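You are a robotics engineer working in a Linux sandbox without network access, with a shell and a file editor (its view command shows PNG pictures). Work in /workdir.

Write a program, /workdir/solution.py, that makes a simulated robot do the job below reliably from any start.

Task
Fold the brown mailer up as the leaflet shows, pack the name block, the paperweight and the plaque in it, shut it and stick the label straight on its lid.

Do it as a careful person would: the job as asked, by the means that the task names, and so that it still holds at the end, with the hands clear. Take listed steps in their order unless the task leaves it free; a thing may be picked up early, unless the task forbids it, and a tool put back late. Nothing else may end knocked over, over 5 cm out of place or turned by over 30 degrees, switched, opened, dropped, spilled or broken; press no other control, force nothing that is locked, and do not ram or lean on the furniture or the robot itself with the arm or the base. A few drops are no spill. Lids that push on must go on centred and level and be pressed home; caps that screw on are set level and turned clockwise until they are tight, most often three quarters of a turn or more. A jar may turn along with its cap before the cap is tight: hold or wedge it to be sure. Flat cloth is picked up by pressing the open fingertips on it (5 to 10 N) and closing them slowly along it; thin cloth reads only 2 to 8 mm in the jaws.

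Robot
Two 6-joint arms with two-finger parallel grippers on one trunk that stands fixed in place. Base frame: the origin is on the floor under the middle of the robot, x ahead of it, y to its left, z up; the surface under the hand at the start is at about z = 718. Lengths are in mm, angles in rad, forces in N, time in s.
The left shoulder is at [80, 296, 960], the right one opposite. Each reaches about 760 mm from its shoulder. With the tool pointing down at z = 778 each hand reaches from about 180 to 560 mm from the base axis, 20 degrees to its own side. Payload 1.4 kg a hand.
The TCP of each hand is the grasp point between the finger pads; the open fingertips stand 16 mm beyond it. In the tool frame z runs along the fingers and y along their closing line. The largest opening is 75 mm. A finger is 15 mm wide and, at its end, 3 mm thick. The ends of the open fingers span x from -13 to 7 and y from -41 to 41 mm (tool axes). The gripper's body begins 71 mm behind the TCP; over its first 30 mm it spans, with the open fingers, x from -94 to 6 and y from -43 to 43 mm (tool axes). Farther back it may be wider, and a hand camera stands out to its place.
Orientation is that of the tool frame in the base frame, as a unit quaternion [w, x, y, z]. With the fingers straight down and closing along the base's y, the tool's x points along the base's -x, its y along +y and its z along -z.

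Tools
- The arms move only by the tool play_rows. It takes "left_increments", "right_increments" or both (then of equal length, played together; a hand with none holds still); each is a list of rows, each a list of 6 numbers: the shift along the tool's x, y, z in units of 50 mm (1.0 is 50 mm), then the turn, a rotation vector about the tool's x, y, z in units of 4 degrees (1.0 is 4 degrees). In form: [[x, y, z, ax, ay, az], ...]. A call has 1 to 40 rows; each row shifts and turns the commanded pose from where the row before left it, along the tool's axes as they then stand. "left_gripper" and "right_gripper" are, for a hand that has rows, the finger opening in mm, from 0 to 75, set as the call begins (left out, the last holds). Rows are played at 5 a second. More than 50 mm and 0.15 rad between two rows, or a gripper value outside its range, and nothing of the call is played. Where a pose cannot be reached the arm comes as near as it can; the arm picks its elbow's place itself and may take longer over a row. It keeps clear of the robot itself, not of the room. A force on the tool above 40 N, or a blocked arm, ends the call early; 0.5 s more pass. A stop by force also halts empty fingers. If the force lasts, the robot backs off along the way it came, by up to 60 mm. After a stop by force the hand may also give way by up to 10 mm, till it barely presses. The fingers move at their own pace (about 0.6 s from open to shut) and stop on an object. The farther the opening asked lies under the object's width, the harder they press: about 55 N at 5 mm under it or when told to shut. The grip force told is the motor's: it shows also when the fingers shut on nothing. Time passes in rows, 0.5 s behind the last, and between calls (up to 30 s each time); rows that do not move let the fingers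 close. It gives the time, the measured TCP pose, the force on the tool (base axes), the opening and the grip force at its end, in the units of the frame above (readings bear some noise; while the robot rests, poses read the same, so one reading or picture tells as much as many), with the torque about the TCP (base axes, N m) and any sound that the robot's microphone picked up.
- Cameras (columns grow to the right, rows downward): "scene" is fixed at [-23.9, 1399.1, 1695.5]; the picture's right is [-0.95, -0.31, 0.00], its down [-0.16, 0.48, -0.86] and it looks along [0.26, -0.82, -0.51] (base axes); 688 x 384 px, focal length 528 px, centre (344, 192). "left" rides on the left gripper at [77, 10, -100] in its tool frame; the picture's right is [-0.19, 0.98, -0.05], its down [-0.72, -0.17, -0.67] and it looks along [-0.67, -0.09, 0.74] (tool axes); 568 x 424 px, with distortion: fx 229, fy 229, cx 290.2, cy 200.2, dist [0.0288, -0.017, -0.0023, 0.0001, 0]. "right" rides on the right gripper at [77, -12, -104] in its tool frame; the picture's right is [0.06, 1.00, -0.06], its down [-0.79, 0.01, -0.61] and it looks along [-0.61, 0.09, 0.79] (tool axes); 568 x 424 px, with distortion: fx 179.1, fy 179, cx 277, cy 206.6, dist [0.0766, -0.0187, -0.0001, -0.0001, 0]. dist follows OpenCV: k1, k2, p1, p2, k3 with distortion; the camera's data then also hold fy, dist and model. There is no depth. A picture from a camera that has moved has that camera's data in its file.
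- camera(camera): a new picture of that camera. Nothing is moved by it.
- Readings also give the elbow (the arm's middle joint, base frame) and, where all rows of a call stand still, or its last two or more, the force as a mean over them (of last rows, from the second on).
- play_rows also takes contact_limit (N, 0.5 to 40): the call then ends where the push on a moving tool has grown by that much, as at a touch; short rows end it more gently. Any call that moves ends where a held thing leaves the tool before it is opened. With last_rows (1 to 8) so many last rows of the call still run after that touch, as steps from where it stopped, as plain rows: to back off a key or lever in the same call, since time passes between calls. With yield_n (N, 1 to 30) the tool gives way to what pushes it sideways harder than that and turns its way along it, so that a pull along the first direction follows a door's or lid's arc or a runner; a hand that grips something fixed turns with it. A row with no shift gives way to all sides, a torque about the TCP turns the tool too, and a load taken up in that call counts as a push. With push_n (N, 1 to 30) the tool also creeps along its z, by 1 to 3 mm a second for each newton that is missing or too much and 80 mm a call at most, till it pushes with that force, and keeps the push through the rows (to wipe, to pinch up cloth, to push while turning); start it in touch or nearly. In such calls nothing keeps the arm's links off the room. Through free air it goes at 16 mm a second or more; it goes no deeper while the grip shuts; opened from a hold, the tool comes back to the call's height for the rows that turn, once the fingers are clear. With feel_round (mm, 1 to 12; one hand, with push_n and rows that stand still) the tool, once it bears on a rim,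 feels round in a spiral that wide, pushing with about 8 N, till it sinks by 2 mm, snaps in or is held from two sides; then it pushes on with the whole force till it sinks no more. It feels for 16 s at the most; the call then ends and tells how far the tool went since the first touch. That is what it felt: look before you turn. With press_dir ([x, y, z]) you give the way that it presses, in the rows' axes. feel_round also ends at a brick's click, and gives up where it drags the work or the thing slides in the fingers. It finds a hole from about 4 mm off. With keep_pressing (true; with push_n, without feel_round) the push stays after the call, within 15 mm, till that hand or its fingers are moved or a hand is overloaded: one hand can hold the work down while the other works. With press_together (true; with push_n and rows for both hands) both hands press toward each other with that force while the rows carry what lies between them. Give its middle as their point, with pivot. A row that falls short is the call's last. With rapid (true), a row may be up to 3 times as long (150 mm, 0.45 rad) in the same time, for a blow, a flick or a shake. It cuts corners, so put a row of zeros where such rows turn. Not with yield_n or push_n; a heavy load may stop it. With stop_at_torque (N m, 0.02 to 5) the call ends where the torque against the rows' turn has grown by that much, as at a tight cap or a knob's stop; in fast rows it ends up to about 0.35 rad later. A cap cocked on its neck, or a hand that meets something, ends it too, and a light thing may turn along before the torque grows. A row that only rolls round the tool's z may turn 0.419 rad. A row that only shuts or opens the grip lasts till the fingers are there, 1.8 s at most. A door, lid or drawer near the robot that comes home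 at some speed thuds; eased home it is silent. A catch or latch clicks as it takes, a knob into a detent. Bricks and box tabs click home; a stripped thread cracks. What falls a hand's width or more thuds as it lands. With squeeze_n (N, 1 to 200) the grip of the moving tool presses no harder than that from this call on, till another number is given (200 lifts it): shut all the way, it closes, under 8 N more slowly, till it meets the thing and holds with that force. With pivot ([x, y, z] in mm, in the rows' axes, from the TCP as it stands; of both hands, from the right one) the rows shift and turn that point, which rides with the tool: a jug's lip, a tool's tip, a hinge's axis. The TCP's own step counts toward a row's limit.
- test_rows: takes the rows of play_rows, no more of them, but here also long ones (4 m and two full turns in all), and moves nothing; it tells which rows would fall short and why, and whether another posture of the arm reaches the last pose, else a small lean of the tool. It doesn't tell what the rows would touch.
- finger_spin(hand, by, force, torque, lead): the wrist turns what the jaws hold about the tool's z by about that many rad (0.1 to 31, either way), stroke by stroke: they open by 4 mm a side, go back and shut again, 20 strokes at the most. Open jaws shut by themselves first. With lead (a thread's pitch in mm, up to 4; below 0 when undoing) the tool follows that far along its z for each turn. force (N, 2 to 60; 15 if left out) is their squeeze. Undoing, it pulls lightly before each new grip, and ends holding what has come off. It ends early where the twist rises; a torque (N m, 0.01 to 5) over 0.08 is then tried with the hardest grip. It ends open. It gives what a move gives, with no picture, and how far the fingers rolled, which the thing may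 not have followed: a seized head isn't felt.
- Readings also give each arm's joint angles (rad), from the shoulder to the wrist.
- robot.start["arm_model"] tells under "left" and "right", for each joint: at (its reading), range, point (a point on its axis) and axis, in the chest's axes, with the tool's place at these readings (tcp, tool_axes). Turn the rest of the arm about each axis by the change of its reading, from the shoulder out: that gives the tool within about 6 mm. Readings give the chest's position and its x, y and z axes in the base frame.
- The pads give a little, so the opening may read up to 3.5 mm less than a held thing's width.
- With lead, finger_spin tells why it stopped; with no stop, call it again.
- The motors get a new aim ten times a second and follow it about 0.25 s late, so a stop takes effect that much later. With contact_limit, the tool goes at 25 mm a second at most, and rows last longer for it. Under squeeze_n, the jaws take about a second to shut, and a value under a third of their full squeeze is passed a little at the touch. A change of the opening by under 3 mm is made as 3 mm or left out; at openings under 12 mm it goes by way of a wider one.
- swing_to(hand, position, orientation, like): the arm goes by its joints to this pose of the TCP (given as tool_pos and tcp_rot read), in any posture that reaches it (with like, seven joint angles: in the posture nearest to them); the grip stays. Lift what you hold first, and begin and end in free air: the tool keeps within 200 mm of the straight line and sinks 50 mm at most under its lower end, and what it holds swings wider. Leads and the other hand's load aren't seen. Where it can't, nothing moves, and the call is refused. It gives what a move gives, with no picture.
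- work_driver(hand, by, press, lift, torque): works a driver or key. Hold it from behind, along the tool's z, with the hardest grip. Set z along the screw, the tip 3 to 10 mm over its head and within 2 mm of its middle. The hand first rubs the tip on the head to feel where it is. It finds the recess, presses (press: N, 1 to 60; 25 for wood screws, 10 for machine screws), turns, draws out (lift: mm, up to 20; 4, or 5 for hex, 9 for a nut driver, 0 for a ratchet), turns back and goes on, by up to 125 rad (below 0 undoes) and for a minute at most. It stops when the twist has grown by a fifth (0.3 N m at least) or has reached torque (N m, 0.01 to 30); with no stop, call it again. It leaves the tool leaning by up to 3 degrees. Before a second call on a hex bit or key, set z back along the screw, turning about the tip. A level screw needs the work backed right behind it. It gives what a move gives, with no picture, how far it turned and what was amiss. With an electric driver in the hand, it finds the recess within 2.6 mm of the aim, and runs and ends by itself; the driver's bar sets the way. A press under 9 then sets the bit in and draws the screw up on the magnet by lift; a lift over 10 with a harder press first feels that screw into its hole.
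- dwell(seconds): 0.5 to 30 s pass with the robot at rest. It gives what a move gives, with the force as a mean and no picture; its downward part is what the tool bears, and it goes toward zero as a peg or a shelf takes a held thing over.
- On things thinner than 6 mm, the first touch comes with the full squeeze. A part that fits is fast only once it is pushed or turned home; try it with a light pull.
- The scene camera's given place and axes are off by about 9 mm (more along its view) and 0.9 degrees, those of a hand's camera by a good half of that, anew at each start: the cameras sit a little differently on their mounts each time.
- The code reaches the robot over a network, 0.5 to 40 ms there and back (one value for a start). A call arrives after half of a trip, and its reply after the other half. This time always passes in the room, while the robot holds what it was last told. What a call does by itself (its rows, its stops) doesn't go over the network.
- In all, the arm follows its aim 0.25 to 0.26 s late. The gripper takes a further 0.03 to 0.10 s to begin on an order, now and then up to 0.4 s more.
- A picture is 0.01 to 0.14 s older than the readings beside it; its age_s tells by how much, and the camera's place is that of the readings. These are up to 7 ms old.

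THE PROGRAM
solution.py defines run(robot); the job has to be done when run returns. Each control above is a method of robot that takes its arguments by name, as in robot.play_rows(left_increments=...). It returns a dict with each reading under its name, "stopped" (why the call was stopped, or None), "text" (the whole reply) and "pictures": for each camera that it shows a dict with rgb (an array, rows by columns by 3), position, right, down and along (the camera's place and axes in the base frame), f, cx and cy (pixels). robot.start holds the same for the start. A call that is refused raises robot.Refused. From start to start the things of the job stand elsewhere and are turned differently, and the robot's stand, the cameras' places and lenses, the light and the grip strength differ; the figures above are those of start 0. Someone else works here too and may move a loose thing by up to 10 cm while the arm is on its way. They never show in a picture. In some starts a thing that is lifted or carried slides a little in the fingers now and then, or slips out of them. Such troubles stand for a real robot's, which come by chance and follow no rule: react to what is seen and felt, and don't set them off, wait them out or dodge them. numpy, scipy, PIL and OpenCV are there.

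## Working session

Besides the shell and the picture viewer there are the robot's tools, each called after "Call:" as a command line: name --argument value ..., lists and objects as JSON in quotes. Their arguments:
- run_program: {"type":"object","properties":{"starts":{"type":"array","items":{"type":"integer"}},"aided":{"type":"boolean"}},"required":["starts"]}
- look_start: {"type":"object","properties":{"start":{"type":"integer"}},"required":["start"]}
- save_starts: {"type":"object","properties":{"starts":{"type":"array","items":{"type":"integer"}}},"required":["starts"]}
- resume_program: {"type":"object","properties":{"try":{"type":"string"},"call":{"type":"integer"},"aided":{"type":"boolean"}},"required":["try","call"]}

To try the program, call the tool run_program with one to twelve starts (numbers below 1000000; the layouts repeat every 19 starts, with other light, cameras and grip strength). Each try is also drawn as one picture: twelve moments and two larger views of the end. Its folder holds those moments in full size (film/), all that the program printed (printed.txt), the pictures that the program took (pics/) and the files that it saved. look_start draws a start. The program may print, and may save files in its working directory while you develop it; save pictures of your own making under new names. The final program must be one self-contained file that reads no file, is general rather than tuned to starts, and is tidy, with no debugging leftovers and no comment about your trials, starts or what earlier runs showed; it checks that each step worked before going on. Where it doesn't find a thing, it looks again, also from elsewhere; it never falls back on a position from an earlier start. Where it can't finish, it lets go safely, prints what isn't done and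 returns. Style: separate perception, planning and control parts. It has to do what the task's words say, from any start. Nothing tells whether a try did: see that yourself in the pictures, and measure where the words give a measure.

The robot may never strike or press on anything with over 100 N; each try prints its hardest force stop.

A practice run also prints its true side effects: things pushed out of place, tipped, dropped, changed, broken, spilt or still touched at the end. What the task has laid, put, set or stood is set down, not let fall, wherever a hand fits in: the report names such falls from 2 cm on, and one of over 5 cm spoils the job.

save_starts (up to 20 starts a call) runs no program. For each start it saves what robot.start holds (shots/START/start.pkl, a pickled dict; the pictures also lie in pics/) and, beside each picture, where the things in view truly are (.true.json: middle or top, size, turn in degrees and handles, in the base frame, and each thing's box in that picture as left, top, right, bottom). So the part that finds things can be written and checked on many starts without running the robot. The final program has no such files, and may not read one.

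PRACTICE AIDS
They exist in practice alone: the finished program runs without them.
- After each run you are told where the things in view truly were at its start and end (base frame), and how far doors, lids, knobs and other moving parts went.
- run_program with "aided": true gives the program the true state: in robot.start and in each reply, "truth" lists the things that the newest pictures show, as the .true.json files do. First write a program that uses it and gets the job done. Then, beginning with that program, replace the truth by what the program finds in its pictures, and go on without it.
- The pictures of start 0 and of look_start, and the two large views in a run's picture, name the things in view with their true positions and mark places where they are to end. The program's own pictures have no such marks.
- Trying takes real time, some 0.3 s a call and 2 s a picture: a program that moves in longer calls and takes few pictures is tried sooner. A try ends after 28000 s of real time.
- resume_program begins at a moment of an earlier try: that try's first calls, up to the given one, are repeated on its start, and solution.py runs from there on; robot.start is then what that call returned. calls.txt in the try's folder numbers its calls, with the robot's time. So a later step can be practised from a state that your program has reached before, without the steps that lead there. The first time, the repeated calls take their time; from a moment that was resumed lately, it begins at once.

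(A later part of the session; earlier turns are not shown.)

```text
truly, parts that move: brown mailer right front ear turns from 90 (shut) to 0 (open) degrees: -0 at the start, -0 to -0 on the way, 0 at the end; brown mailer left inner wall turns from 90 (shut) to 0 (open) degrees: 0 at the start, 0 to 0 on the way, 0 at the end; brown mailer right outer wall turns from 90 (shut) to 0 (open) degrees: -0 at the start, -0 to -0 on the way, 0 at the end; brown mailer right wall top turns from 90 (shut) to 0 (open) degrees: 0 at the start, 0 to 0 on the way, -0 at the end; brown mailer left wall top turns from 90 (shut) to 0 (open) degrees: 0 at the start, 0 to 0 on the way, -0 at the end; brown mailer right inner wall turns from 90 (shut) to 0 (open) degrees: 0 at the start, 0 to 0.1 on the way, 0 at the end; brown mailer front wall turns from 90 (shut) to 0 (open) degrees: 0 at the start, 0 to 0 on the way, 0 at the end; brown mailer left outer wall turns from 90 (shut) to 0 (open) degrees: -0 at the start, -0 to -0 on the way, 0 at the end
117.36165046691895

start 43: the program ran to its end; ended at 136 s after 62 calls; force stops 0; side effects: none; picture: runs/081_start43/film.png
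truly, at the start (base frame, mm): brown mailer middle [424.0, 35.0, 727.0], turned -129.0 degrees; name block middle [550.0, 259.0, 735.0], turned -27.0 degrees; brown mailer inside top [427.0, 32.0, 729.0], turned -129.0 degrees; paperweight middle [452.0, 266.0, 734.0], turned 74.0 degrees; plaque middle [659.0, 201.0, 734.0], turned -131.0 degrees; label middle [504.0, -354.0, 801.0], turned -87.0 degrees; brown mailer left front ear middle [430.0, 169.0, 727.0], turned to -0.0 degrees (shut 90.0, open 0.0); brown mailer right front ear middle [294.0, 0.0, 727.0], turned to -0.0 degrees (shut 90.0, open 0.0); brown mailer right inner wall middle [313.0, -104.0, 727.0], turned to 0.0 degrees (shut 90.0, open 0.0); brown mailer right wall top middle [332.0, -80.0, 727.0], turned to 0.0 degrees (shut 90.0, open 0.0); brown mailer front wall middle [361.0, 85.0, 727.0], turned to 0.0 degrees (shut 90.0, open 0.0); brown mailer right outer wall middle [352.0, -56.0, 727.0], turned to -0.0 degrees (shut 90.0, open 0.0); brown mailer left outer wall middle [497.0, 125.0, 727.0], turned to -0.0 degrees (shut 90.0, open 0.0); brown mailer left wall top middle [516.0, 149.0, 727.0], turned to 0.0 degrees (shut 90.0, open 0.0); brown mailer left inner wall middle [535.0, 173.0, 727.0], turned to 0.0 degrees (shut 90.0, open 0.0); brown mailer right back ear middle [419.0, -100.0, 727.0], turned to 0.0 degrees (shut 90.0, open 0.0)
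truly, at the end (base frame, mm): brown mailer middle [423.0, 35.0, 727.0], turned -131.0 degrees; name block middle [550.0, 259.0, 735.0], turned -27.0 degrees; brown mailer inside top [426.0, 32.0, 729.0], turned -131.0 degrees; paperweight middle [452.0, 266.0, 734.0], turned 74.0 degrees; plaque middle [659.0, 201.0, 734.0], turned -131.0 degrees; label middle [504.0, -354.0, 801.0], turned -87.0 degrees; brown mailer right inner wall middle [308.0, -100.0, 727.0], turned to 0.1 degrees (shut 90.0, open 0.0); brown mailer left inner wall middle [539.0, 169.0, 727.0], turned to 0.1 degrees (shut 90.0, open 0.0); brown mailer left wall top middle [519.0, 146.0, 727.0], turned to -0.1 degrees (shut 90.0, open 0.0); brown mailer right wall top middle [328.0, -77.0, 727.0], turned to -0.1 degrees (shut 90.0, open 0.0); brown mailer left outer wall middle [499.0, 123.0, 727.0], turned to 0.0 degrees (shut 90.0, open 0.0); brown mailer right outer wall middle [348.0, -53.0, 727.0], turned to 0.0 degrees (shut 90.0, open 0.0); brown mailer left front ear middle [433.0, 169.0, 727.0], turned to 0.0 degrees (shut 90.0, open 0.0); brown mailer right back ear middle [413.0, -99.0, 727.0], turned to 0.0 degrees (shut 90.0, open 0.0); brown mailer right front ear middle [292.0, 4.0, 727.0], turned to 0.0 degrees (shut 90.0, open 0.0); brown mailer left back ear middle [554.0, 65.0, 727.0], turned to 0.0 degrees (shut 90.0, open 0.0)
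truly, parts that move: brown mailer left front ear turns from 90 (shut) to 0 (open) degrees: -0 at the start, -0 to -0 on the way, 0 at the end; brown mailer right front ear turns from 90 (shut) to 0 (open) degrees: -0 at the start, -0 to -0 on the way, 0 at the end; brown mailer right inner wall turns from 90 (shut) to 0 (open) degrees: 0 at the start, 0 to 0.1 on the way, 0.1 at the end; brown mailer right wall top turns from 90 (shut) to 0 (open) degrees: 0 at the start, -0.1 to 0 on the way, -0.1 at the end; brown mailer front wall turns from 90 (shut) to 0 (open) degrees: 0 at the start, 0 to 0 on the way, 0 at the end; brown mailer right outer wall turns from 90 (shut) to 0 (open) degrees: -0 at the start, -0 to -0 on the way, 0 at the end; brown mailer left outer wall turns from 90 (shut) to 0 (open) degrees: -0 at the start, -0 to -0 on the way, 0 at the end; brown mailer left wall top turns from 90 (shut) to 0 (open) degrees: 0 at the start, -0.2 to 0 on the way, -0.1 at the end
113.53788137435913

start 44: the program ran to its end; ended at 148 s after 62 calls; force stops 0; side effects: none; picture: runs/081_start44/film.png
truly, at the start (base frame, mm): brown mailer middle [243.0, -30.0, 719.0], turned -91.0 degrees; name block middle [233.0, 241.0, 726.0], turned -6.0 degrees; brown mailer inside top [247.0, -30.0, 720.0], turned -91.0 degrees; paperweight middle [455.0, 175.0, 725.0], turned 85.0 degrees; plaque middle [366.0, 205.0, 725.0], turned 28.0 degrees; label middle [338.0, -445.0, 792.0], turned -71.0 degrees; brown mailer left back ear middle [324.0, 77.0, 719.0], turned to 0.0 degrees (shut 90.0, open 0.0); brown mailer left inner wall middle [245.0, 147.0, 719.0], turned to 0.0 degrees (shut 90.0, open 0.0); brown mailer left lid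 wing middle [405.0, 65.0, 719.0], turned to 0.0 degrees (shut 90.0, open 0.0); brown mailer left wall top middle [245.0, 117.0, 719.0], turned to 0.0 degrees (shut 90.0, open 0.0); brown mailer left outer wall middle [244.0, 86.0, 719.0], turned to -0.0 degrees (shut 90.0, open 0.0); brown mailer right back ear middle [321.0, -139.0, 719.0], turned to 0.0 degrees (shut 90.0, open 0.0); brown mailer right outer wall middle [241.0, -146.0, 719.0], turned to -0.0 degrees (shut 90.0, open 0.0); brown mailer right wall top middle [240.0, -177.0, 719.0], turned to 0.0 degrees (shut 90.0, open 0.0); brown mailer right lid wing middle [402.0, -129.0, 719.0], turned to 0.0 degrees (shut 90.0, open 0.0); brown mailer back wall middle [324.0, -31.0, 719.0], turned to -0.0 degrees (shut 90.0, open 0.0)
truly, at the end (base frame, mm): brown mailer middle [226.0, -59.0, 719.0], turned -82.0 degrees; name block middle [233.0, 241.0, 726.0], turned -6.0 degrees; brown mailer inside top [230.0, -58.0, 720.0], turned -82.0 degrees; paperweight middle [455.0, 175.0, 725.0], turned 85.0 degrees; plaque middle [366.0, 205.0, 725.0], turned 28.0 degrees; label middle [338.0, -445.0, 792.0], turned -71.0 degrees; brown mailer right lid wing middle [399.0, -133.0, 719.0], turned to -0.0 degrees (shut 90.0, open 0.0); brown mailer left inner wall middle [202.0, 117.0, 719.0], turned to -0.1 degrees (shut 90.0, open 0.0); brown mailer left wall top middle [206.0, 87.0, 719.0], turned to -0.0 degrees (shut 90.0, open 0.0); brown mailer right back ear middle [320.0, -155.0, 719.0], turned to 0.0 degrees (shut 90.0, open 0.0); brown mailer lid middle [385.0, -37.0, 719.0], turned to 0.0 degrees (shut 90.0, open 0.0); brown mailer left outer wall middle [210.0, 56.0, 719.0], turned to 0.1 degrees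 (shut 90.0, open 0.0); brown mailer left back ear middle [290.0, 59.0, 719.0], turned to 0.0 degrees (shut 90.0, open 0.0); brown mailer tuck flap middle [460.0, -27.0, 719.0], turned to 0.0 degrees (shut 90.0, open 0.0); brown mailer back wall middle [306.0, -48.0, 719.0], turned to -0.0 degrees (shut 90.0, open 0.0); brown mailer left front ear middle [132.0, 38.0, 719.0], turned to 0.0 degrees (shut 90.0, open 0.0)
truly, parts that move: brown mailer left back ear turns from 90 (shut) to 0 (open) degrees: 0 at the start, 0 to 0 on the way, 0 at the end; brown mailer left inner wall turns from 90 (shut) to 0 (open) degrees: 0 at the start, -0.1 to 0 on the way, -0.1 at the end; brown mailer left lid wing turns from 90 (shut) to 0 (open) degrees: 0 at the start, 0 to 0 on the way, 0 at the end; brown mailer left wall top turns from 90 (shut) to 0 (open) degrees: 0 at the start, 0 to 0 on the way, -0 at the end; brown mailer left outer wall turns from 90 (shut) to 0 (open) degrees: -0 at the start, -0 to 0.1 on the way, 0.1 at the end; brown mailer right back ear turns from 90 (shut) to 0 (open) degrees: 0 at the start, 0 to 0 on the way, 0 at the end; brown mailer right outer wall turns from 90 (shut) to 0 (open) degrees: -0 at the start, -0 to -0 on the way, -0 at the end; brown mailer right wall top turns from 90 (shut) to 0 (open) degrees: 0 at the start, 0 to 0 on the way, 0 at the end
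118.14005613327026

start 47: the program ran to its end; ended at 127 s after 62 calls; force stops 0; side effects: none; picture: runs/081_start47/film.png
truly, at the start (base frame, mm): brown mailer middle [341.0, -165.0, 715.0], turned 79.0 degrees; name block middle [319.0, 81.0, 723.0], turned -119.0 degrees; brown mailer inside top [337.0, -164.0, 717.0], turned 79.0 degrees; paperweight middle [553.0, -99.0, 722.0], turned 153.0 degrees; plaque middle [508.0, -57.0, 722.0], turned 48.0 degrees; leaflet middle [502.0, -465.0, 846.0], turned -128.0 degrees; brown mailer left inner wall middle [306.0, -339.0, 715.0], turned to 0.0 degrees (shut 90.0, open 0.0); brown mailer left wall top middle [312.0, -309.0, 715.0], turned to 0.0 degrees (shut 90.0, open 0.0); brown mailer left front ear middle [398.0, -287.0, 715.0], turned to -0.0 degrees (shut 90.0, open 0.0); brown mailer left outer wall middle [318.0, -279.0, 715.0], turned to -0.0 degrees (shut 90.0, open 0.0); brown mailer left back ear middle [241.0, -256.0, 715.0], turned to 0.0 degrees (shut 90.0, open 0.0); brown mailer front wall middle [420.0, -181.0, 715.0], turned to 0.0 degrees (shut 90.0, open 0.0); label feeder middle [147.0, -517.0, 751.0], turned -112.0 degrees; brown mailer back wall middle [261.0, -149.0, 715.0], turned to -0.0 degrees (shut 90.0, open 0.0); brown mailer left lid wing middle [164.0, -229.0, 715.0], turned to 0.0 degrees (shut 90.0, open 0.0); brown mailer lid middle [183.0, -134.0, 715.0], turned to -0.0 degrees (shut 90.0, open 0.0)
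truly, at the end (base frame, mm): brown mailer middle [343.0, -163.0, 715.0], turned 80.0 degrees; name block middle [319.0, 81.0, 723.0], turned -119.0 degrees; brown mailer inside top [339.0, -163.0, 717.0], turned 80.0 degrees; paperweight middle [553.0, -99.0, 722.0], turned 153.0 degrees; plaque middle [513.0, -57.0, 722.0], turned 51.0 degrees; brown mailer right inner wall middle [374.0, 11.0, 715.0], turned to 0.1 degrees (shut 90.0, open 0.0); brown mailer left front ear middle [402.0, -284.0, 715.0], turned to 0.0 degrees (shut 90.0, open 0.0); brown mailer right wall top middle [369.0, -19.0, 715.0], turned to -0.1 degrees (shut 90.0, open 0.0); brown mailer right outer wall middle [363.0, -49.0, 715.0], turned to -0.0 degrees (shut 90.0, open 0.0); brown mailer left outer wall middle [322.0, -278.0, 715.0], turned to 0.0 degrees (shut 90.0, open 0.0); brown mailer left wall top middle [316.0, -308.0, 715.0], turned to -0.0 degrees (shut 90.0, open 0.0); brown mailer left inner wall middle [311.0, -338.0, 715.0], turned to -0.0 degrees (shut 90.0, open 0.0); brown mailer right back ear middle [284.0, -43.0, 715.0], turned to 0.0 degrees (shut 90.0, open 0.0); brown mailer right front ear middle [440.0, -71.0, 715.0], turned to 0.1 degrees (shut 90.0, open 0.0); brown mailer front wall middle [422.0, -178.0, 715.0], turned to 0.0 degrees (shut 90.0, open 0.0); brown mailer left back ear middle [245.0, -256.0, 715.0], turned to 0.0 degrees (shut 90.0, open 0.0)
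truly, parts that move: brown mailer left inner wall turns from 90 (shut) to 0 (open) degrees: 0 at the start, 0 to 0 on the way, -0 at the end; brown mailer left wall top turns from 90 (shut) to 0 (open) degrees: 0 at the start, 0 to 0 on the way, -0 at the end; brown mailer left front ear turns from 90 (shut) to 0 (open) degrees: -0 at the start, -0 to -0 on the way, 0 at the end; brown mailer left outer wall turns from 90 (shut) to 0 (open) degrees: -0 at the start, -0 to -0 on the way, 0 at the end; brown mailer left back ear turns from 90 (shut) to 0 (open) degrees: 0 at the start, 0 to 0 on the way, 0 at the end; brown mailer front wall turns from 90 (shut) to 0 (open) degrees: 0 at the start, 0 to 0 on the way, 0 at the end; brown mailer back wall turns from 90 (shut) to 0 (open) degrees: -0 at the start, -0 to -0 on the way, -0 at the end; brown mailer left lid wing turns from 90 (shut) to 0 (open) degrees: 0 at the start, 0 to 0 on the way, 0 at the end
107.64884042739868

start 48: the program ran to its end; ended at 144 s after 62 calls; force stops 0; side effects: none; picture: runs/081_start48/film.png
truly, at the start (base frame, mm): brown mailer middle [321.0, -77.0, 727.0], turned -104.0 degrees; name block middle [330.0, 171.0, 734.0], turned -35.0 degrees; brown mailer inside top [325.0, -78.0, 728.0], turned -104.0 degrees; paperweight middle [588.0, -34.0, 733.0], turned -159.0 degrees; plaque middle [451.0, 144.0, 733.0], turned 52.0 degrees; label middle [234.0, -475.0, 801.0], turned -115.0 degrees; brown mailer left front ear middle [270.0, 47.0, 727.0], turned to -0.0 degrees (shut 90.0, open 0.0); brown mailer right outer wall middle [293.0, -189.0, 727.0], turned to -0.0 degrees (shut 90.0, open 0.0); brown mailer right wall top middle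 [286.0, -219.0, 727.0], turned to 0.0 degrees (shut 90.0, open 0.0); brown mailer right inner wall middle [278.0, -249.0, 727.0], turned to 0.0 degrees (shut 90.0, open 0.0); brown mailer right front ear middle [218.0, -163.0, 727.0], turned to -0.0 degrees (shut 90.0, open 0.0); brown mailer left outer wall middle [349.0, 36.0, 727.0], turned to -0.0 degrees (shut 90.0, open 0.0); brown mailer left wall top middle [357.0, 66.0, 727.0], turned to 0.0 degrees (shut 90.0, open 0.0); brown mailer right back ear middle [372.0, -201.0, 727.0], turned to 0.0 degrees (shut 90.0, open 0.0); brown mailer left inner wall middle [364.0, 95.0, 727.0], turned to 0.0 degrees (shut 90.0, open 0.0); brown mailer front wall middle [243.0, -57.0, 727.0], turned to 0.0 degrees (shut 90.0, open 0.0)
truly, at the end (base frame, mm): brown mailer middle [323.0, -76.0, 727.0], turned -105.0 degrees; name block middle [331.0, 174.0, 734.0], turned -31.0 degrees; brown mailer inside top [327.0, -77.0, 728.0], turned -105.0 degrees; paperweight middle [588.0, -34.0, 733.0], turned -159.0 degrees; plaque middle [451.0, 144.0, 733.0], turned 52.0 degrees; label middle [234.0, -475.0, 801.0], turned -115.0 degrees; brown mailer right lid wing middle [454.0, -211.0, 727.0], turned to -0.0 degrees (shut 90.0, open 0.0); brown mailer left front ear middle [273.0, 49.0, 727.0], turned to 0.0 degrees (shut 90.0, open 0.0); brown mailer left outer wall middle [352.0, 36.0, 727.0], turned to 0.0 degrees (shut 90.0, open 0.0); brown mailer left wall top middle [360.0, 66.0, 727.0], turned to 0.0 degrees (shut 90.0, open 0.0); brown mailer right back ear middle [372.0, -201.0, 727.0], turned to 0.0 degrees (shut 90.0, open 0.0); brown mailer lid middle [478.0, -117.0, 727.0], turned to -0.0 degrees (shut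 90.0, open 0.0); brown mailer left inner wall middle [368.0, 96.0, 727.0], turned to 0.0 degrees (shut 90.0, open 0.0); brown mailer front wall middle [245.0, -55.0, 727.0], turned to 0.0 degrees (shut 90.0, open 0.0); brown mailer tuck flap middle [551.0, -136.0, 727.0], turned to 0.0 degrees (shut 90.0, open 0.0); brown mailer back wall middle [401.0, -96.0, 727.0], turned to -0.0 degrees (shut 90.0, open 0.0)
truly, parts that move: brown mailer left front ear turns from 90 (shut) to 0 (open) degrees: -0 at the start, -0 to -0 on the way, 0 at the end; brown mailer right outer wall turns from 90 (shut) to 0 (open) degrees: -0 at the start, -0 to -0 on the way, -0 at the end; brown mailer right wall top turns from 90 (shut) to 0 (open) degrees: 0 at the start, 0 to 0 on the way, 0 at the end; brown mailer right inner wall turns from 90 (shut) to 0 (open) degrees: 0 at the start, 0 to 0 on the way, 0 at the end; brown mailer right front ear turns from 90 (shut) to 0 (open) degrees: -0 at the start, -0 to -0 on the way, -0 at the end; brown mailer left outer wall turns from 90 (shut) to 0 (open) degrees: -0 at the start, -0 to -0 on the way, 0 at the end; brown mailer left wall top turns from 90 (shut) to 0 (open) degrees: 0 at the start, 0 to 0 on the way, 0 at the end; brown mailer right back ear turns from 90 (shut) to 0 (open) degrees: 0 at the start, 0 to 0 on the way, 0 at the end
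121.95821642875671

start 50: the program ran to its end; ended at 143 s after 62 calls; force stops 0; side effects: none; picture: runs/081_start50/film.png
truly, at the start (base frame, mm): brown mailer middle [511.0, 172.0, 722.0], turned 162.0 degrees; name block middle [329.0, 469.0, 729.0], turned -57.0 degrees; brown mailer inside top [510.0, 168.0, 723.0], turned 162.0 degrees; paperweight middle [412.0, 360.0, 728.0], turned 90.0 degrees; plaque middle [491.0, 343.0, 728.0], turned 74.0 degrees; label middle [506.0, -257.0, 796.0], turned -57.0 degrees; brown mailer right lid wing middle [370.0, 48.0, 722.0], turned to 0.0 degrees (shut 90.0, open 0.0); brown mailer tuck flap middle [440.0, -53.0, 722.0], turned to -0.0 degrees (shut 90.0, open 0.0); brown mailer lid middle [463.0, 19.0, 722.0], turned to -0.0 degrees (shut 90.0, open 0.0); brown mailer right back ear middle [384.0, 129.0, 722.0], turned to 0.0 degrees (shut 90.0, open 0.0); brown mailer back wall middle [487.0, 95.0, 722.0], turned to -0.0 degrees (shut 90.0, open 0.0); brown mailer right inner wall middle [343.0, 226.0, 722.0], turned to 0.0 degrees (shut 90.0, open 0.0); brown mailer right wall top middle [372.0, 217.0, 722.0], turned to 0.0 degrees (shut 90.0, open 0.0); brown mailer right outer wall middle [401.0, 208.0, 722.0], turned to -0.0 degrees (shut 90.0, open 0.0); brown mailer left lid wing middle [555.0, -11.0, 722.0], turned to 0.0 degrees (shut 90.0, open 0.0); label feeder middle [542.0, -234.0, 758.0], turned -57.0 degrees
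truly, at the end (base frame, mm): brown mailer middle [489.0, 178.0, 722.0], turned 165.0 degrees; name block middle [329.0, 469.0, 729.0], turned -57.0 degrees; brown mailer inside top [488.0, 174.0, 724.0], turned 165.0 degrees; paperweight middle [412.0, 360.0, 728.0], turned 90.0 degrees; plaque middle [491.0, 343.0, 728.0], turned 74.0 degrees; label middle [506.0, -257.0, 796.0], turned -57.0 degrees; brown mailer tuck flap middle [429.0, -50.0, 722.0], turned to -0.0 degrees (shut 90.0, open 0.0); brown mailer right front ear middle [405.0, 283.0, 722.0], turned to 0.0 degrees (shut 90.0, open 0.0); brown mailer lid middle [448.0, 23.0, 722.0], turned to 0.0 degrees (shut 90.0, open 0.0); brown mailer right outer wall middle [377.0, 208.0, 722.0], turned to 0.0 degrees (shut 90.0, open 0.0); brown mailer front wall middle [510.0, 256.0, 722.0], turned to -0.0 degrees (shut 90.0, open 0.0); brown mailer right wall top middle [347.0, 216.0, 722.0], turned to 0.0 degrees (shut 90.0, open 0.0); brown mailer left lid wing middle [542.0, -2.0, 722.0], turned to 0.0 degrees (shut 90.0, open 0.0); brown mailer right inner wall middle [318.0, 223.0, 722.0], turned to 0.0 degrees (shut 90.0, open 0.0); brown mailer right lid wing middle [354.0, 47.0, 722.0], turned to 0.0 degrees (shut 90.0, open 0.0); brown mailer back wall middle [469.0, 100.0, 722.0], turned to 0.0 degrees (shut 90.0, open 0.0)
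truly, parts that move: brown mailer right lid wing turns from 90 (shut) to 0 (open) degrees: 0 at the start, 0 to 0 on the way, 0 at the end; brown mailer tuck flap turns from 90 (shut) to 0 (open) degrees: -0 at the start, -0.1 to -0 on the way, -0 at the end; brown mailer lid turns from 90 (shut) to 0 (open) degrees: -0 at the start, -0 to -0 on the way, 0 at the end; brown mailer right back ear turns from 90 (shut) to 0 (open) degrees: 0 at the start, 0 to 0 on the way, 0 at the end; brown mailer back wall turns from 90 (shut) to 0 (open) degrees: -0 at the start, -0 to -0 on the way, 0 at the end; brown mailer right inner wall turns from 90 (shut) to 0 (open) degrees: 0 at the start, 0 to 0 on the way, 0 at the end; brown mailer right wall top turns from 90 (shut) to 0 (open) degrees: 0 at the start, 0 to 0 on the way, 0 at the end; brown mailer right outer wall turns from 90 (shut) to 0 (open) degrees: -0 at the start, -0 to -0 on the way, 0 at the end
117.08839535713196

start 51: the program ran to its end; ended at 140 s after 62 calls; force stops 0; side effects: none; picture: runs/081_start51/film.png
truly, at the start (base frame, mm): brown mailer middle [316.0, 127.0, 730.0], turned -135.0 degrees; name block middle [207.0, 340.0, 738.0], turned 72.0 degrees; brown mailer inside top [319.0, 124.0, 732.0], turned -135.0 degrees; paperweight middle [376.0, 382.0, 737.0], turned -75.0 degrees; plaque middle [269.0, 448.0, 737.0], turned 128.0 degrees; label middle [390.0, -197.0, 804.0], turned -90.0 degrees; brown mailer right outer wall middle [234.0, 46.0, 730.0], turned to -0.0 degrees (shut 90.0, open 0.0); brown mailer right wall top middle [212.0, 24.0, 730.0], turned to -0.0 degrees (shut 90.0, open 0.0); brown mailer right back ear middle [295.0,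 -6.0, 730.0], turned to 0.0 degrees (shut 90.0, open 0.0); brown mailer right inner wall middle [190.0, 2.0, 730.0], turned to -0.0 degrees (shut 90.0, open 0.0); brown mailer right front ear middle [183.0, 108.0, 730.0], turned to -0.0 degrees (shut 90.0, open 0.0); brown mailer back wall middle [373.0, 70.0, 730.0], turned to -0.0 degrees (shut 90.0, open 0.0); brown mailer front wall middle [259.0, 185.0, 730.0], turned to 0.0 degrees (shut 90.0, open 0.0); brown mailer right lid wing middle [361.0, -56.0, 730.0], turned to 0.0 degrees (shut 90.0, open 0.0); brown mailer lid middle [429.0, 13.0, 730.0], turned to -0.0 degrees (shut 90.0, open 0.0); brown mailer left front ear middle [337.0, 260.0, 730.0], turned to -0.0 degrees (shut 90.0, open 0.0)
truly, at the end (base frame, mm): brown mailer middle [311.0, 133.0, 731.0], turned -130.0 degrees; name block middle [276.0, 360.0, 738.0], turned 72.0 degrees; brown mailer inside top [314.0, 130.0, 732.0], turned -130.0 degrees; paperweight middle [376.0, 382.0, 737.0], turned -75.0 degrees; plaque middle [269.0, 448.0, 737.0], turned 128.0 degrees; label middle [390.0, -197.0, 804.0], turned -90.0 degrees; brown mailer left inner wall middle [425.0, 269.0, 731.0], turned to 0.1 degrees (shut 90.0, open 0.0); brown mailer right back ear middle [303.0, -1.0, 731.0], turned to 0.0 degrees (shut 90.0, open 0.0); brown mailer left wall top middle [406.0, 246.0, 731.0], turned to -0.1 degrees (shut 90.0, open 0.0); brown mailer left outer wall middle [386.0, 222.0, 731.0], turned to 0.0 degrees (shut 90.0, open 0.0); brown mailer right outer wall middle [237.0, 44.0, 731.0], turned to 0.0 degrees (shut 90.0, open 0.0); brown mailer right wall top middle [217.0, 20.0, 731.0], turned to -0.0 degrees (shut 90.0, open 0.0); brown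 mailer left back ear middle [442.0, 165.0, 731.0], turned to 0.0 degrees (shut 90.0, open 0.0); brown mailer right lid wing middle [373.0, -45.0, 731.0], turned to 0.0 degrees (shut 90.0, open 0.0); brown mailer right inner wall middle [198.0, -3.0, 731.0], turned to -0.0 degrees (shut 90.0, open 0.0); brown mailer left front ear middle [320.0, 267.0, 731.0], turned to 0.0 degrees (shut 90.0, open 0.0)
truly, parts that move: brown mailer right outer wall turns from 90 (shut) to 0 (open) degrees: -0 at the start, -0 to -0 on the way, 0 at the end; brown mailer right wall top turns from 90 (shut) to 0 (open) degrees: -0 at the start, -0 to -0 on the way, -0 at the end; brown mailer right back ear turns from 90 (shut) to 0 (open) degrees: 0 at the start, 0 to 0 on the way, 0 at the end; brown mailer right inner wall turns from 90 (shut) to 0 (open) degrees: -0 at the start, -0 to -0 on the way, -0 at the end; brown mailer right front ear turns from 90 (shut) to 0 (open) degrees: -0 at the start, -0 to -0 on the way, -0 at the end; brown mailer back wall turns from 90 (shut) to 0 (open) degrees: -0 at the start, -0 to -0 on the way, 0 at the end; brown mailer front wall turns from 90 (shut) to 0 (open) degrees: 0 at the start, 0 to 0 on the way, 0 at the end; brown mailer right lid wing turns from 90 (shut) to 0 (open) degrees: 0 at the start, 0 to 0 on the way, 0 at the end
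116.35193824768066

start 52: the program ran to its end; ended at 142 s after 62 calls; force stops 0; side effects: none; picture: runs/081_start52/film.png
truly, at the start (base frame, mm): brown mailer middle [410.0, 15.0, 723.0], turned -104.0 degrees; name block middle [585.0, 172.0, 730.0], turned 44.0 degrees; brown mailer inside top [414.0, 14.0, 724.0], turned -104.0 degrees; paperweight middle [419.0, 371.0, 729.0], turned -82.0 degrees; plaque middle [430.0, 281.0, 729.0], turned -94.0 degrees; label middle [569.0, -254.0, 797.0], turned -50.0 degrees; brown mailer right front ear middle [307.0, -71.0, 723.0], turned to -0.0 degrees (shut 90.0, open 0.0); brown mailer right outer wall middle [383.0, -98.0, 723.0], turned to -0.0 degrees (shut 90.0, open 0.0); brown mailer right wall top middle [375.0, -128.0, 723.0], turned to 0.0 degrees (shut 90.0, open 0.0); brown mailer front wall middle [332.0, 34.0, 723.0], turned to 0.0 degrees (shut 90.0, open 0.0); brown mailer right inner wall middle [368.0, -157.0, 723.0], turned to 0.0 degrees (shut 90.0, open 0.0); brown mailer left front ear middle [359.0, 139.0, 723.0], turned to -0.0 degrees (shut 90.0, open 0.0); brown mailer right back ear middle [462.0, -109.0, 723.0], turned to 0.0 degrees (shut 90.0, open 0.0); brown mailer left inner wall middle [452.0, 187.0, 723.0], turned to 0.0 degrees (shut 90.0, open 0.0); brown mailer left wall top middle [445.0, 158.0, 723.0], turned to 0.0 degrees (shut 90.0, open 0.0); brown mailer left outer wall middle [438.0, 128.0, 723.0], turned to -0.0 degrees (shut 90.0, open 0.0)
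truly, at the end (base frame, mm): brown mailer middle [433.0, 25.0, 723.0], turned -90.0 degrees; name block middle [584.0, 174.0, 730.0], turned 41.0 degrees; brown mailer inside top [437.0, 25.0, 724.0], turned -90.0 degrees; paperweight middle [419.0, 371.0, 729.0], turned -82.0 degrees; plaque middle [430.0, 281.0, 729.0], turned -94.0 degrees; label middle [569.0, -254.0, 797.0], turned -50.0 degrees; brown mailer left inner wall middle [432.0, 202.0, 723.0], turned to 0.2 degrees (shut 90.0, open 0.0); brown mailer left wall top middle [432.0, 171.0, 723.0], turned to -0.2 degrees (shut 90.0, open 0.0); brown mailer left outer wall middle [432.0, 141.0, 723.0], turned to 0.0 degrees (shut 90.0, open 0.0); brown mailer right inner wall middle [434.0, -153.0, 723.0], turned to 0.0 degrees (shut 90.0, open 0.0); brown mailer right front ear middle [354.0, -84.0, 723.0], turned to 0.0 degrees (shut 90.0, open 0.0); brown mailer right wall top middle [434.0, -122.0, 723.0], turned to -0.0 degrees (shut 90.0, open 0.0); brown mailer left back ear middle [512.0, 133.0, 723.0], turned to 0.0 degrees (shut 90.0, open 0.0); brown mailer right outer wall middle [434.0, -91.0, 723.0], turned to 0.0 degrees (shut 90.0, open 0.0); brown mailer left front ear middle [353.0, 132.0, 723.0], turned to 0.0 degrees (shut 90.0, open 0.0); brown mailer left lid wing middle [593.0, 123.0, 723.0], turned to 0.0 degrees (shut 90.0, open 0.0)
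truly, parts that move: brown mailer right front ear turns from 90 (shut) to 0 (open) degrees: -0 at the start, -0 to -0 on the way, 0 at the end; brown mailer right outer wall turns from 90 (shut) to 0 (open) degrees: -0 at the start, -0 to -0 on the way, 0 at the end; brown mailer right wall top turns from 90 (shut) to 0 (open) degrees: 0 at the start, 0 to 0 on the way, -0 at the end; brown mailer front wall turns from 90 (shut) to 0 (open) degrees: 0 at the start, 0 to 0 on the way, 0 at the end; brown mailer right inner wall turns from 90 (shut) to 0 (open) degrees: 0 at the start, 0 to 0.1 on the way, 0 at the end; brown mailer left front ear turns from 90 (shut) to 0 (open) degrees: -0 at the start, -0 to -0 on the way, 0 at the end; brown mailer right back ear turns from 90 (shut) to 0 (open) degrees: 0 at the start, 0 to 0 on the way, 0 at the end; brown mailer left inner wall turns from 90 (shut) to 0 (open) degrees: 0 at the start, 0 to 0.2 on the way, 0.2 at the end
117.788400888443

start 54: the program ran to its end; ended at 136 s after 62 calls; force stops 0; side effects: none; picture: runs/081_start54/film.png
truly, at the start (base frame, mm): brown mailer middle [401.0, -133.0, 714.0], turned -79.0 degrees; name block middle [513.0, 178.0, 722.0], turned -80.0 degrees; brown mailer inside top [405.0, -132.0, 716.0], turned -79.0 degrees; paperweight middle [637.0, 142.0, 721.0], turned 123.0 degrees; plaque middle [483.0, 74.0, 721.0], turned 59.0 degrees; label middle [480.0, -420.0, 788.0], turned -111.0 degrees; brown mailer right front ear middle [344.0, -254.0, 714.0], turned to -0.0 degrees (shut 90.0, open 0.0); brown mailer front wall middle [322.0, -148.0, 714.0], turned to 0.0 degrees (shut 90.0, open 0.0); brown mailer right outer wall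 middle [424.0, -247.0, 714.0], turned to -0.0 degrees (shut 90.0, open 0.0); brown mailer right wall top middle [430.0, -277.0, 714.0], turned to 0.0 degrees (shut 90.0, open 0.0); brown mailer right inner wall middle [436.0, -307.0, 714.0], turned to 0.0 degrees (shut 90.0, open 0.0); brown mailer right back ear middle [501.0, -224.0, 714.0], turned to 0.0 degrees (shut 90.0, open 0.0); brown mailer left front ear middle [302.0, -42.0, 714.0], turned to -0.0 degrees (shut 90.0, open 0.0); brown mailer back wall middle [481.0, -117.0, 714.0], turned to -0.0 degrees (shut 90.0, open 0.0); brown mailer left outer wall middle [379.0, -19.0, 714.0], turned to -0.0 degrees (shut 90.0, open 0.0); brown mailer left wall top middle [373.0, 11.0, 714.0], turned to 0.0 degrees (shut 90.0, open 0.0)
truly, at the end (base frame, mm): brown mailer middle [398.0, -130.0, 714.0], turned -80.0 degrees; name block middle [513.0, 178.0, 722.0], turned -80.0 degrees; brown mailer inside top [402.0, -129.0, 716.0], turned -80.0 degrees; paperweight middle [637.0, 142.0, 721.0], turned 123.0 degrees; plaque middle [486.0, 74.0, 721.0], turned 62.0 degrees; label middle [480.0, -420.0, 788.0], turned -111.0 degrees; brown mailer left inner wall middle [368.0, 45.0, 714.0], turned to 0.0 degrees (shut 90.0, open 0.0); brown mailer right inner wall middle [428.0, -305.0, 714.0], turned to 0.1 degrees (shut 90.0, open 0.0); brown mailer left wall top middle [373.0, 15.0, 714.0], turned to -0.0 degrees (shut 90.0, open 0.0); brown mailer right wall top middle [423.0, -275.0, 714.0], turned to -0.1 degrees (shut 90.0, open 0.0); brown mailer left outer wall middle [378.0, -16.0, 714.0], turned to -0.0 degrees (shut 90.0, open 0.0); brown mailer right outer wall middle [418.0, -244.0, 714.0], turned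 to 0.0 degrees (shut 90.0, open 0.0); brown mailer right back ear middle [495.0, -223.0, 714.0], turned to 0.0 degrees (shut 90.0, open 0.0); brown mailer left front ear middle [301.0, -37.0, 714.0], turned to 0.0 degrees (shut 90.0, open 0.0); brown mailer left back ear middle [458.0, -10.0, 714.0], turned to 0.0 degrees (shut 90.0, open 0.0); brown mailer right front ear middle [338.0, -250.0, 714.0], turned to 0.0 degrees (shut 90.0, open 0.0)
truly, parts that move: brown mailer right front ear turns from 90 (shut) to 0 (open) degrees: -0 at the start, -0 to -0 on the way, 0 at the end; brown mailer front wall turns from 90 (shut) to 0 (open) degrees: 0 at the start, 0 to 0 on the way, 0 at the end; brown mailer right outer wall turns from 90 (shut) to 0 (open) degrees: -0 at the start, -0 to -0 on the way, 0 at the end; brown mailer right wall top turns from 90 (shut) to 0 (open) degrees: 0 at the start, -0.1 to 0 on the way, -0.1 at the end; brown mailer right inner wall turns from 90 (shut) to 0 (open) degrees: 0 at the start, 0 to 0.1 on the way, 0.1 at the end; brown mailer right back ear turns from 90 (shut) to 0 (open) degrees: 0 at the start, 0 to 0 on the way, 0 at the end; brown mailer left front ear turns from 90 (shut) to 0 (open) degrees: -0 at the start, -0 to -0 on the way, 0 at the end; brown mailer back wall turns from 90 (shut) to 0 (open) degrees: -0 at the start, -0 to -0 on the way, -0 at the end
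111.62870025634766

start 56: the program ran to its end; ended at 143 s after 62 calls; force stops 0; side effects: none; picture: runs/081_start56/film.png
truly, at the start (base frame, mm): brown mailer middle [326.0, -6.0, 712.0], turned -51.0 degrees; name block middle [236.0, 460.0, 720.0], turned 154.0 degrees; brown mailer inside top [329.0, -3.0, 714.0], turned -51.0 degrees; paperweight middle [545.0, 282.0, 719.0], turned 81.0 degrees; plaque middle [437.0, 247.0, 719.0], turned -67.0 degrees; label middle [526.0, -284.0, 786.0], turned -121.0 degrees; brown mailer front wall middle [263.0, -56.0, 712.0], turned to 0.0 degrees (shut 90.0, open 0.0); brown mailer right outer wall middle [398.0, -97.0, 712.0], turned to -0.0 degrees (shut 90.0, open 0.0); brown mailer right front ear middle [331.0, -140.0, 712.0], turned to -0.0 degrees (shut 90.0, open 0.0); brown mailer right wall top middle [418.0, -121.0, 712.0], turned to 0.0 degrees (shut 90.0, open 0.0); brown mailer back wall middle [390.0, 45.0, 712.0], turned to -0.0 degrees (shut 90.0, open 0.0); brown mailer right back ear middle [456.0, -41.0, 712.0], turned to 0.0 degrees (shut 90.0, open 0.0); brown mailer right inner wall middle [436.0, -144.0, 712.0], turned to 0.0 degrees (shut 90.0, open 0.0); brown mailer left front ear middle [196.0, 29.0, 712.0], turned to -0.0 degrees (shut 90.0, open 0.0); brown mailer left outer wall middle [254.0, 85.0, 712.0], turned to -0.0 degrees (shut 90.0, open 0.0); brown mailer left lid wing middle [392.0, 170.0, 712.0], turned to 0.0 degrees (shut 90.0, open 0.0)
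truly, at the end (base frame, mm): brown mailer middle [329.0, -3.0, 713.0], turned -51.0 degrees; name block middle [236.0, 460.0, 720.0], turned 154.0 degrees; brown mailer inside top [332.0, 0.0, 714.0], turned -51.0 degrees; paperweight middle [545.0, 282.0, 719.0], turned 81.0 degrees; plaque middle [437.0, 247.0, 719.0], turned -67.0 degrees; label middle [526.0, -284.0, 786.0], turned -121.0 degrees; brown mailer tuck flap middle [512.0, 146.0, 712.0], turned to 0.0 degrees (shut 90.0, open 0.0); brown mailer right front ear middle [336.0, -137.0, 713.0], turned to 0.0 degrees (shut 90.0, open 0.0); brown mailer lid middle [454.0, 99.0, 713.0], turned to -0.0 degrees (shut 90.0, open 0.0); brown mailer right outer wall middle [403.0, -93.0, 713.0], turned to 0.0 degrees (shut 90.0, open 0.0); brown mailer right wall top middle [422.0, -117.0, 713.0], turned to -0.0 degrees (shut 90.0, open 0.0); brown mailer right inner wall middle [441.0, -140.0, 713.0], turned to -0.0 degrees (shut 90.0, open 0.0); brown mailer front wall middle [267.0, -54.0, 713.0], turned to -0.0 degrees (shut 90.0, open 0.0); brown mailer left lid wing middle [393.0, 174.0, 713.0], turned to 0.0 degrees (shut 90.0, open 0.0); brown mailer right lid wing middle [516.0, 24.0, 713.0], turned to 0.0 degrees (shut 90.0, open 0.0); brown mailer back wall middle [392.0, 49.0, 713.0], turned to 0.0 degrees (shut 90.0, open 0.0)
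truly, parts that move: brown mailer front wall turns from 90 (shut) to 0 (open) degrees: 0 at the start, 0 to 0 on the way, -0 at the end; brown mailer right outer wall turns from 90 (shut) to 0 (open) degrees: -0 at the start, -0 to -0 on the way, 0 at the end; brown mailer right front ear turns from 90 (shut) to 0 (open) degrees: -0 at the start, -0 to -0 on the way, 0 at the end; brown mailer right wall top turns from 90 (shut) to 0 (open) degrees: 0 at the start, 0 to 0 on the way, -0 at the end; brown mailer back wall turns from 90 (shut) to 0 (open) degrees: -0 at the start, -0 to -0 on the way, 0 at the end; brown mailer right back ear turns from 90 (shut) to 0 (open) degrees: 0 at the start, 0 to 0 on the way, 0 at the end; brown mailer right inner wall turns from 90 (shut) to 0 (open) degrees: 0 at the start, 0 to 0 on the way, -0 at the end; brown mailer left front ear turns from 90 (shut) to 0 (open) degrees: -0 at the start, -0 to -0 on the way, -0 at the end
120.4457733631134
```

```bash
cd /workdir; for d in runs/081_*; do echo ${d#runs/081_}; grep -v "^left\|^\[" $d/log.txt | cut -c1-150; done
```

```text
start39
right 192 [134, 104, 126, 141, 185] [-5.8 -0.3 0.9 2.9]
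slide (-176, 0) (100, 170) want [27 -13] got [24 -9] -15.0 F[9, 11] [-4 1 0] [3 2 0]
slide (-176, 0) (100, 170) want [-27 13] got [-21 11] 14.0 F[13, 12] [7 -2 -1] [-7 -7 0]
start40
right 79 [103, 146, 98, 117, 94] [6.2 1.4 -0.5 1.1]
start42
right 137 [133, 147, 124, 127, 113] [3.5 1.7 0.7 0.4]
slide (-176, 0) (176, 0) want [7 -29] got [-18 -16] -6.0 F[1, 9] [15 -8 2] [2 1 -0]
slide (-176, 0) (176, 0) want [-7 29] got [-11 19] 18.0 F[5, 8] [-6 2 -3] [-1 1 0]
start43
right 169 [115, 98, 99, 146, 95] [5.2 -3.6 -0.1 -0]
slide (-176, 0) (176, 0) want [-27 -14] got [-19 -14] -16.0 F[9, 6] [-3 -2 1] [3 0 0]
slide (-176, 0) (176, 0) want [27 14] got [18 14] 14.0 F[11, 12] [3 -4 -1] [-6 2 -0]
start44
right 192 [101, 87, 114, 126, 139] [-3.4 0.4 0.4 2.4]
slide (-176, 0) (100, 170) want [29 7] got [9 -10] -9.0 F[1, 11] [17 -4 3] [6 3 -0]
slide (-176, 0) (100, 170) want [-29 -7] got [-26 -19] 18.0 F[-1, 18] [-22 13 -2] [-8 -12 -1]
start47
right 138 [81, 112, 105, 61, 120] [-6.9 0.1 0.1 4.1]
slide (176, 0) (-110, -78) want [6 29] got [2 21] -15.0 F[5, 7] [6 2 -1] [1 -3 0]
slide (176, 0) (-110, -78) want [-6 -29] got [0 -19] 16.0 F[10, 13] [-2 4 -1] [-3 1 1]
start48
right 297 [111, 87, 131, 97, 161] [-2.2 -3.9 -0.2 1.2]
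slide (-110, -78) (100, 170) want [16 25] got [13 21] -17.0 F[10, 11] [-2 -2 -0] [4 1 -1]
slide (-110, -78) (100, 170) want [-16 -25] got [-11 -20] 16.0 F[10, 13] [7 2 -1] [-5 0 -1]
start50
right 72 [90, 117, 175, 131, 148] [-4.9 -3.4 -0.3 1.3]
slide (110, -78) (0, 236) want [-19 -23] got [-31 -7] -11.0 F[1, 10] [15 -5 1] [5 1 -0]
slide (110, -78) (0, 236) want [19 23] got [9 13] 14.0 F[11, 12] [-1 -2 -1] [-17 -3 -1]
start51
right 214 [109, 107, 108, 140, 123] [-3.6 1.4 0 0.3]
slide (-176, 0) (110, 78) want [12 -27] got [6 -17] -11.0 F[12, 4] [-15 15 -1] [1 -2 -0]
slide (-176, 0) (110, 78) want [-12 27] got [-11 23] 16.0 F[13, 5] [6 -3 -2] [5 1 0]
start52
right 197 [111, 122, 108, 160, 153] [-3.5 5.6 0.6 1.7]
slide (-176, 0) (176, 0) want [-26 -15] got [-9 -5] -6.0 F[12, 4] [-16 16 -1] [7 -1 -1]
slide (-176, 0) (176, 0) want [26 15] got [32 15] 20.0 F[14, 0] [3 0 -2] [16 2 -2]
start54
right 224 [90, 124, 112, 99, 129] [-20.1 2.6 0.5 5.1]
slide (-176, 0) (176, 0) want [-2 30] got [-5 24] -16.0 F[7, 6] [-1 4 0] [-7 2 -1]
slide (-176, 0) (176, 0) want [2 -30] got [2 -21] 15.0 F[12, 9] [4 3 -1] [-8 1 -0]
start56
right 232 [124, 92, 116, 115, 150] [-1.6 0.9 -0.4 4.7]
slide (0, 236) (110, -78) want [30 3] got [26 4] -16.0 F[9, 12] [-2 -1 -0] [2 0 -1]
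slide (0, 236) (110, -78) want [-30 -3] got [-23 -1] 16.0 F[11, 10] [3 -1 -2] [4 1 0]
```

```bash
cd /workdir && ls && wc -l src/* tools/* dev/* && cat src/geometry.py src/arm.py src/mailer.py
```

```text
crop.py
dev
mont.py
pics
runs
shots
show_true.py
solution.py
src
start0
tools
v
      0 src/__pycache__
     96 src/arm.py
    196 src/belief.py
    130 src/geometry.py
    121 src/mailer.py
    109 src/motion.py
     56 src/route.py
    116 src/sight.py
      0 tools/__pycache__
     27 tools/harness.py
     24 tools/viz.py
      0 dev/__pycache__
    265 dev/acts.py
     93 dev/base.py
    122 dev/ctl.py
    115 dev/est.py
     73 dev/kin.py
      7 dev/layouts.py
     24 dev/maps.py
    114 dev/model.py
     17 dev/search.py
     31 dev/shape.py
   1736 totalwc: src/__pycache__: Is a directory
wc: tools/__pycache__: Is a directory
wc: dev/__pycache__: Is a directory
```

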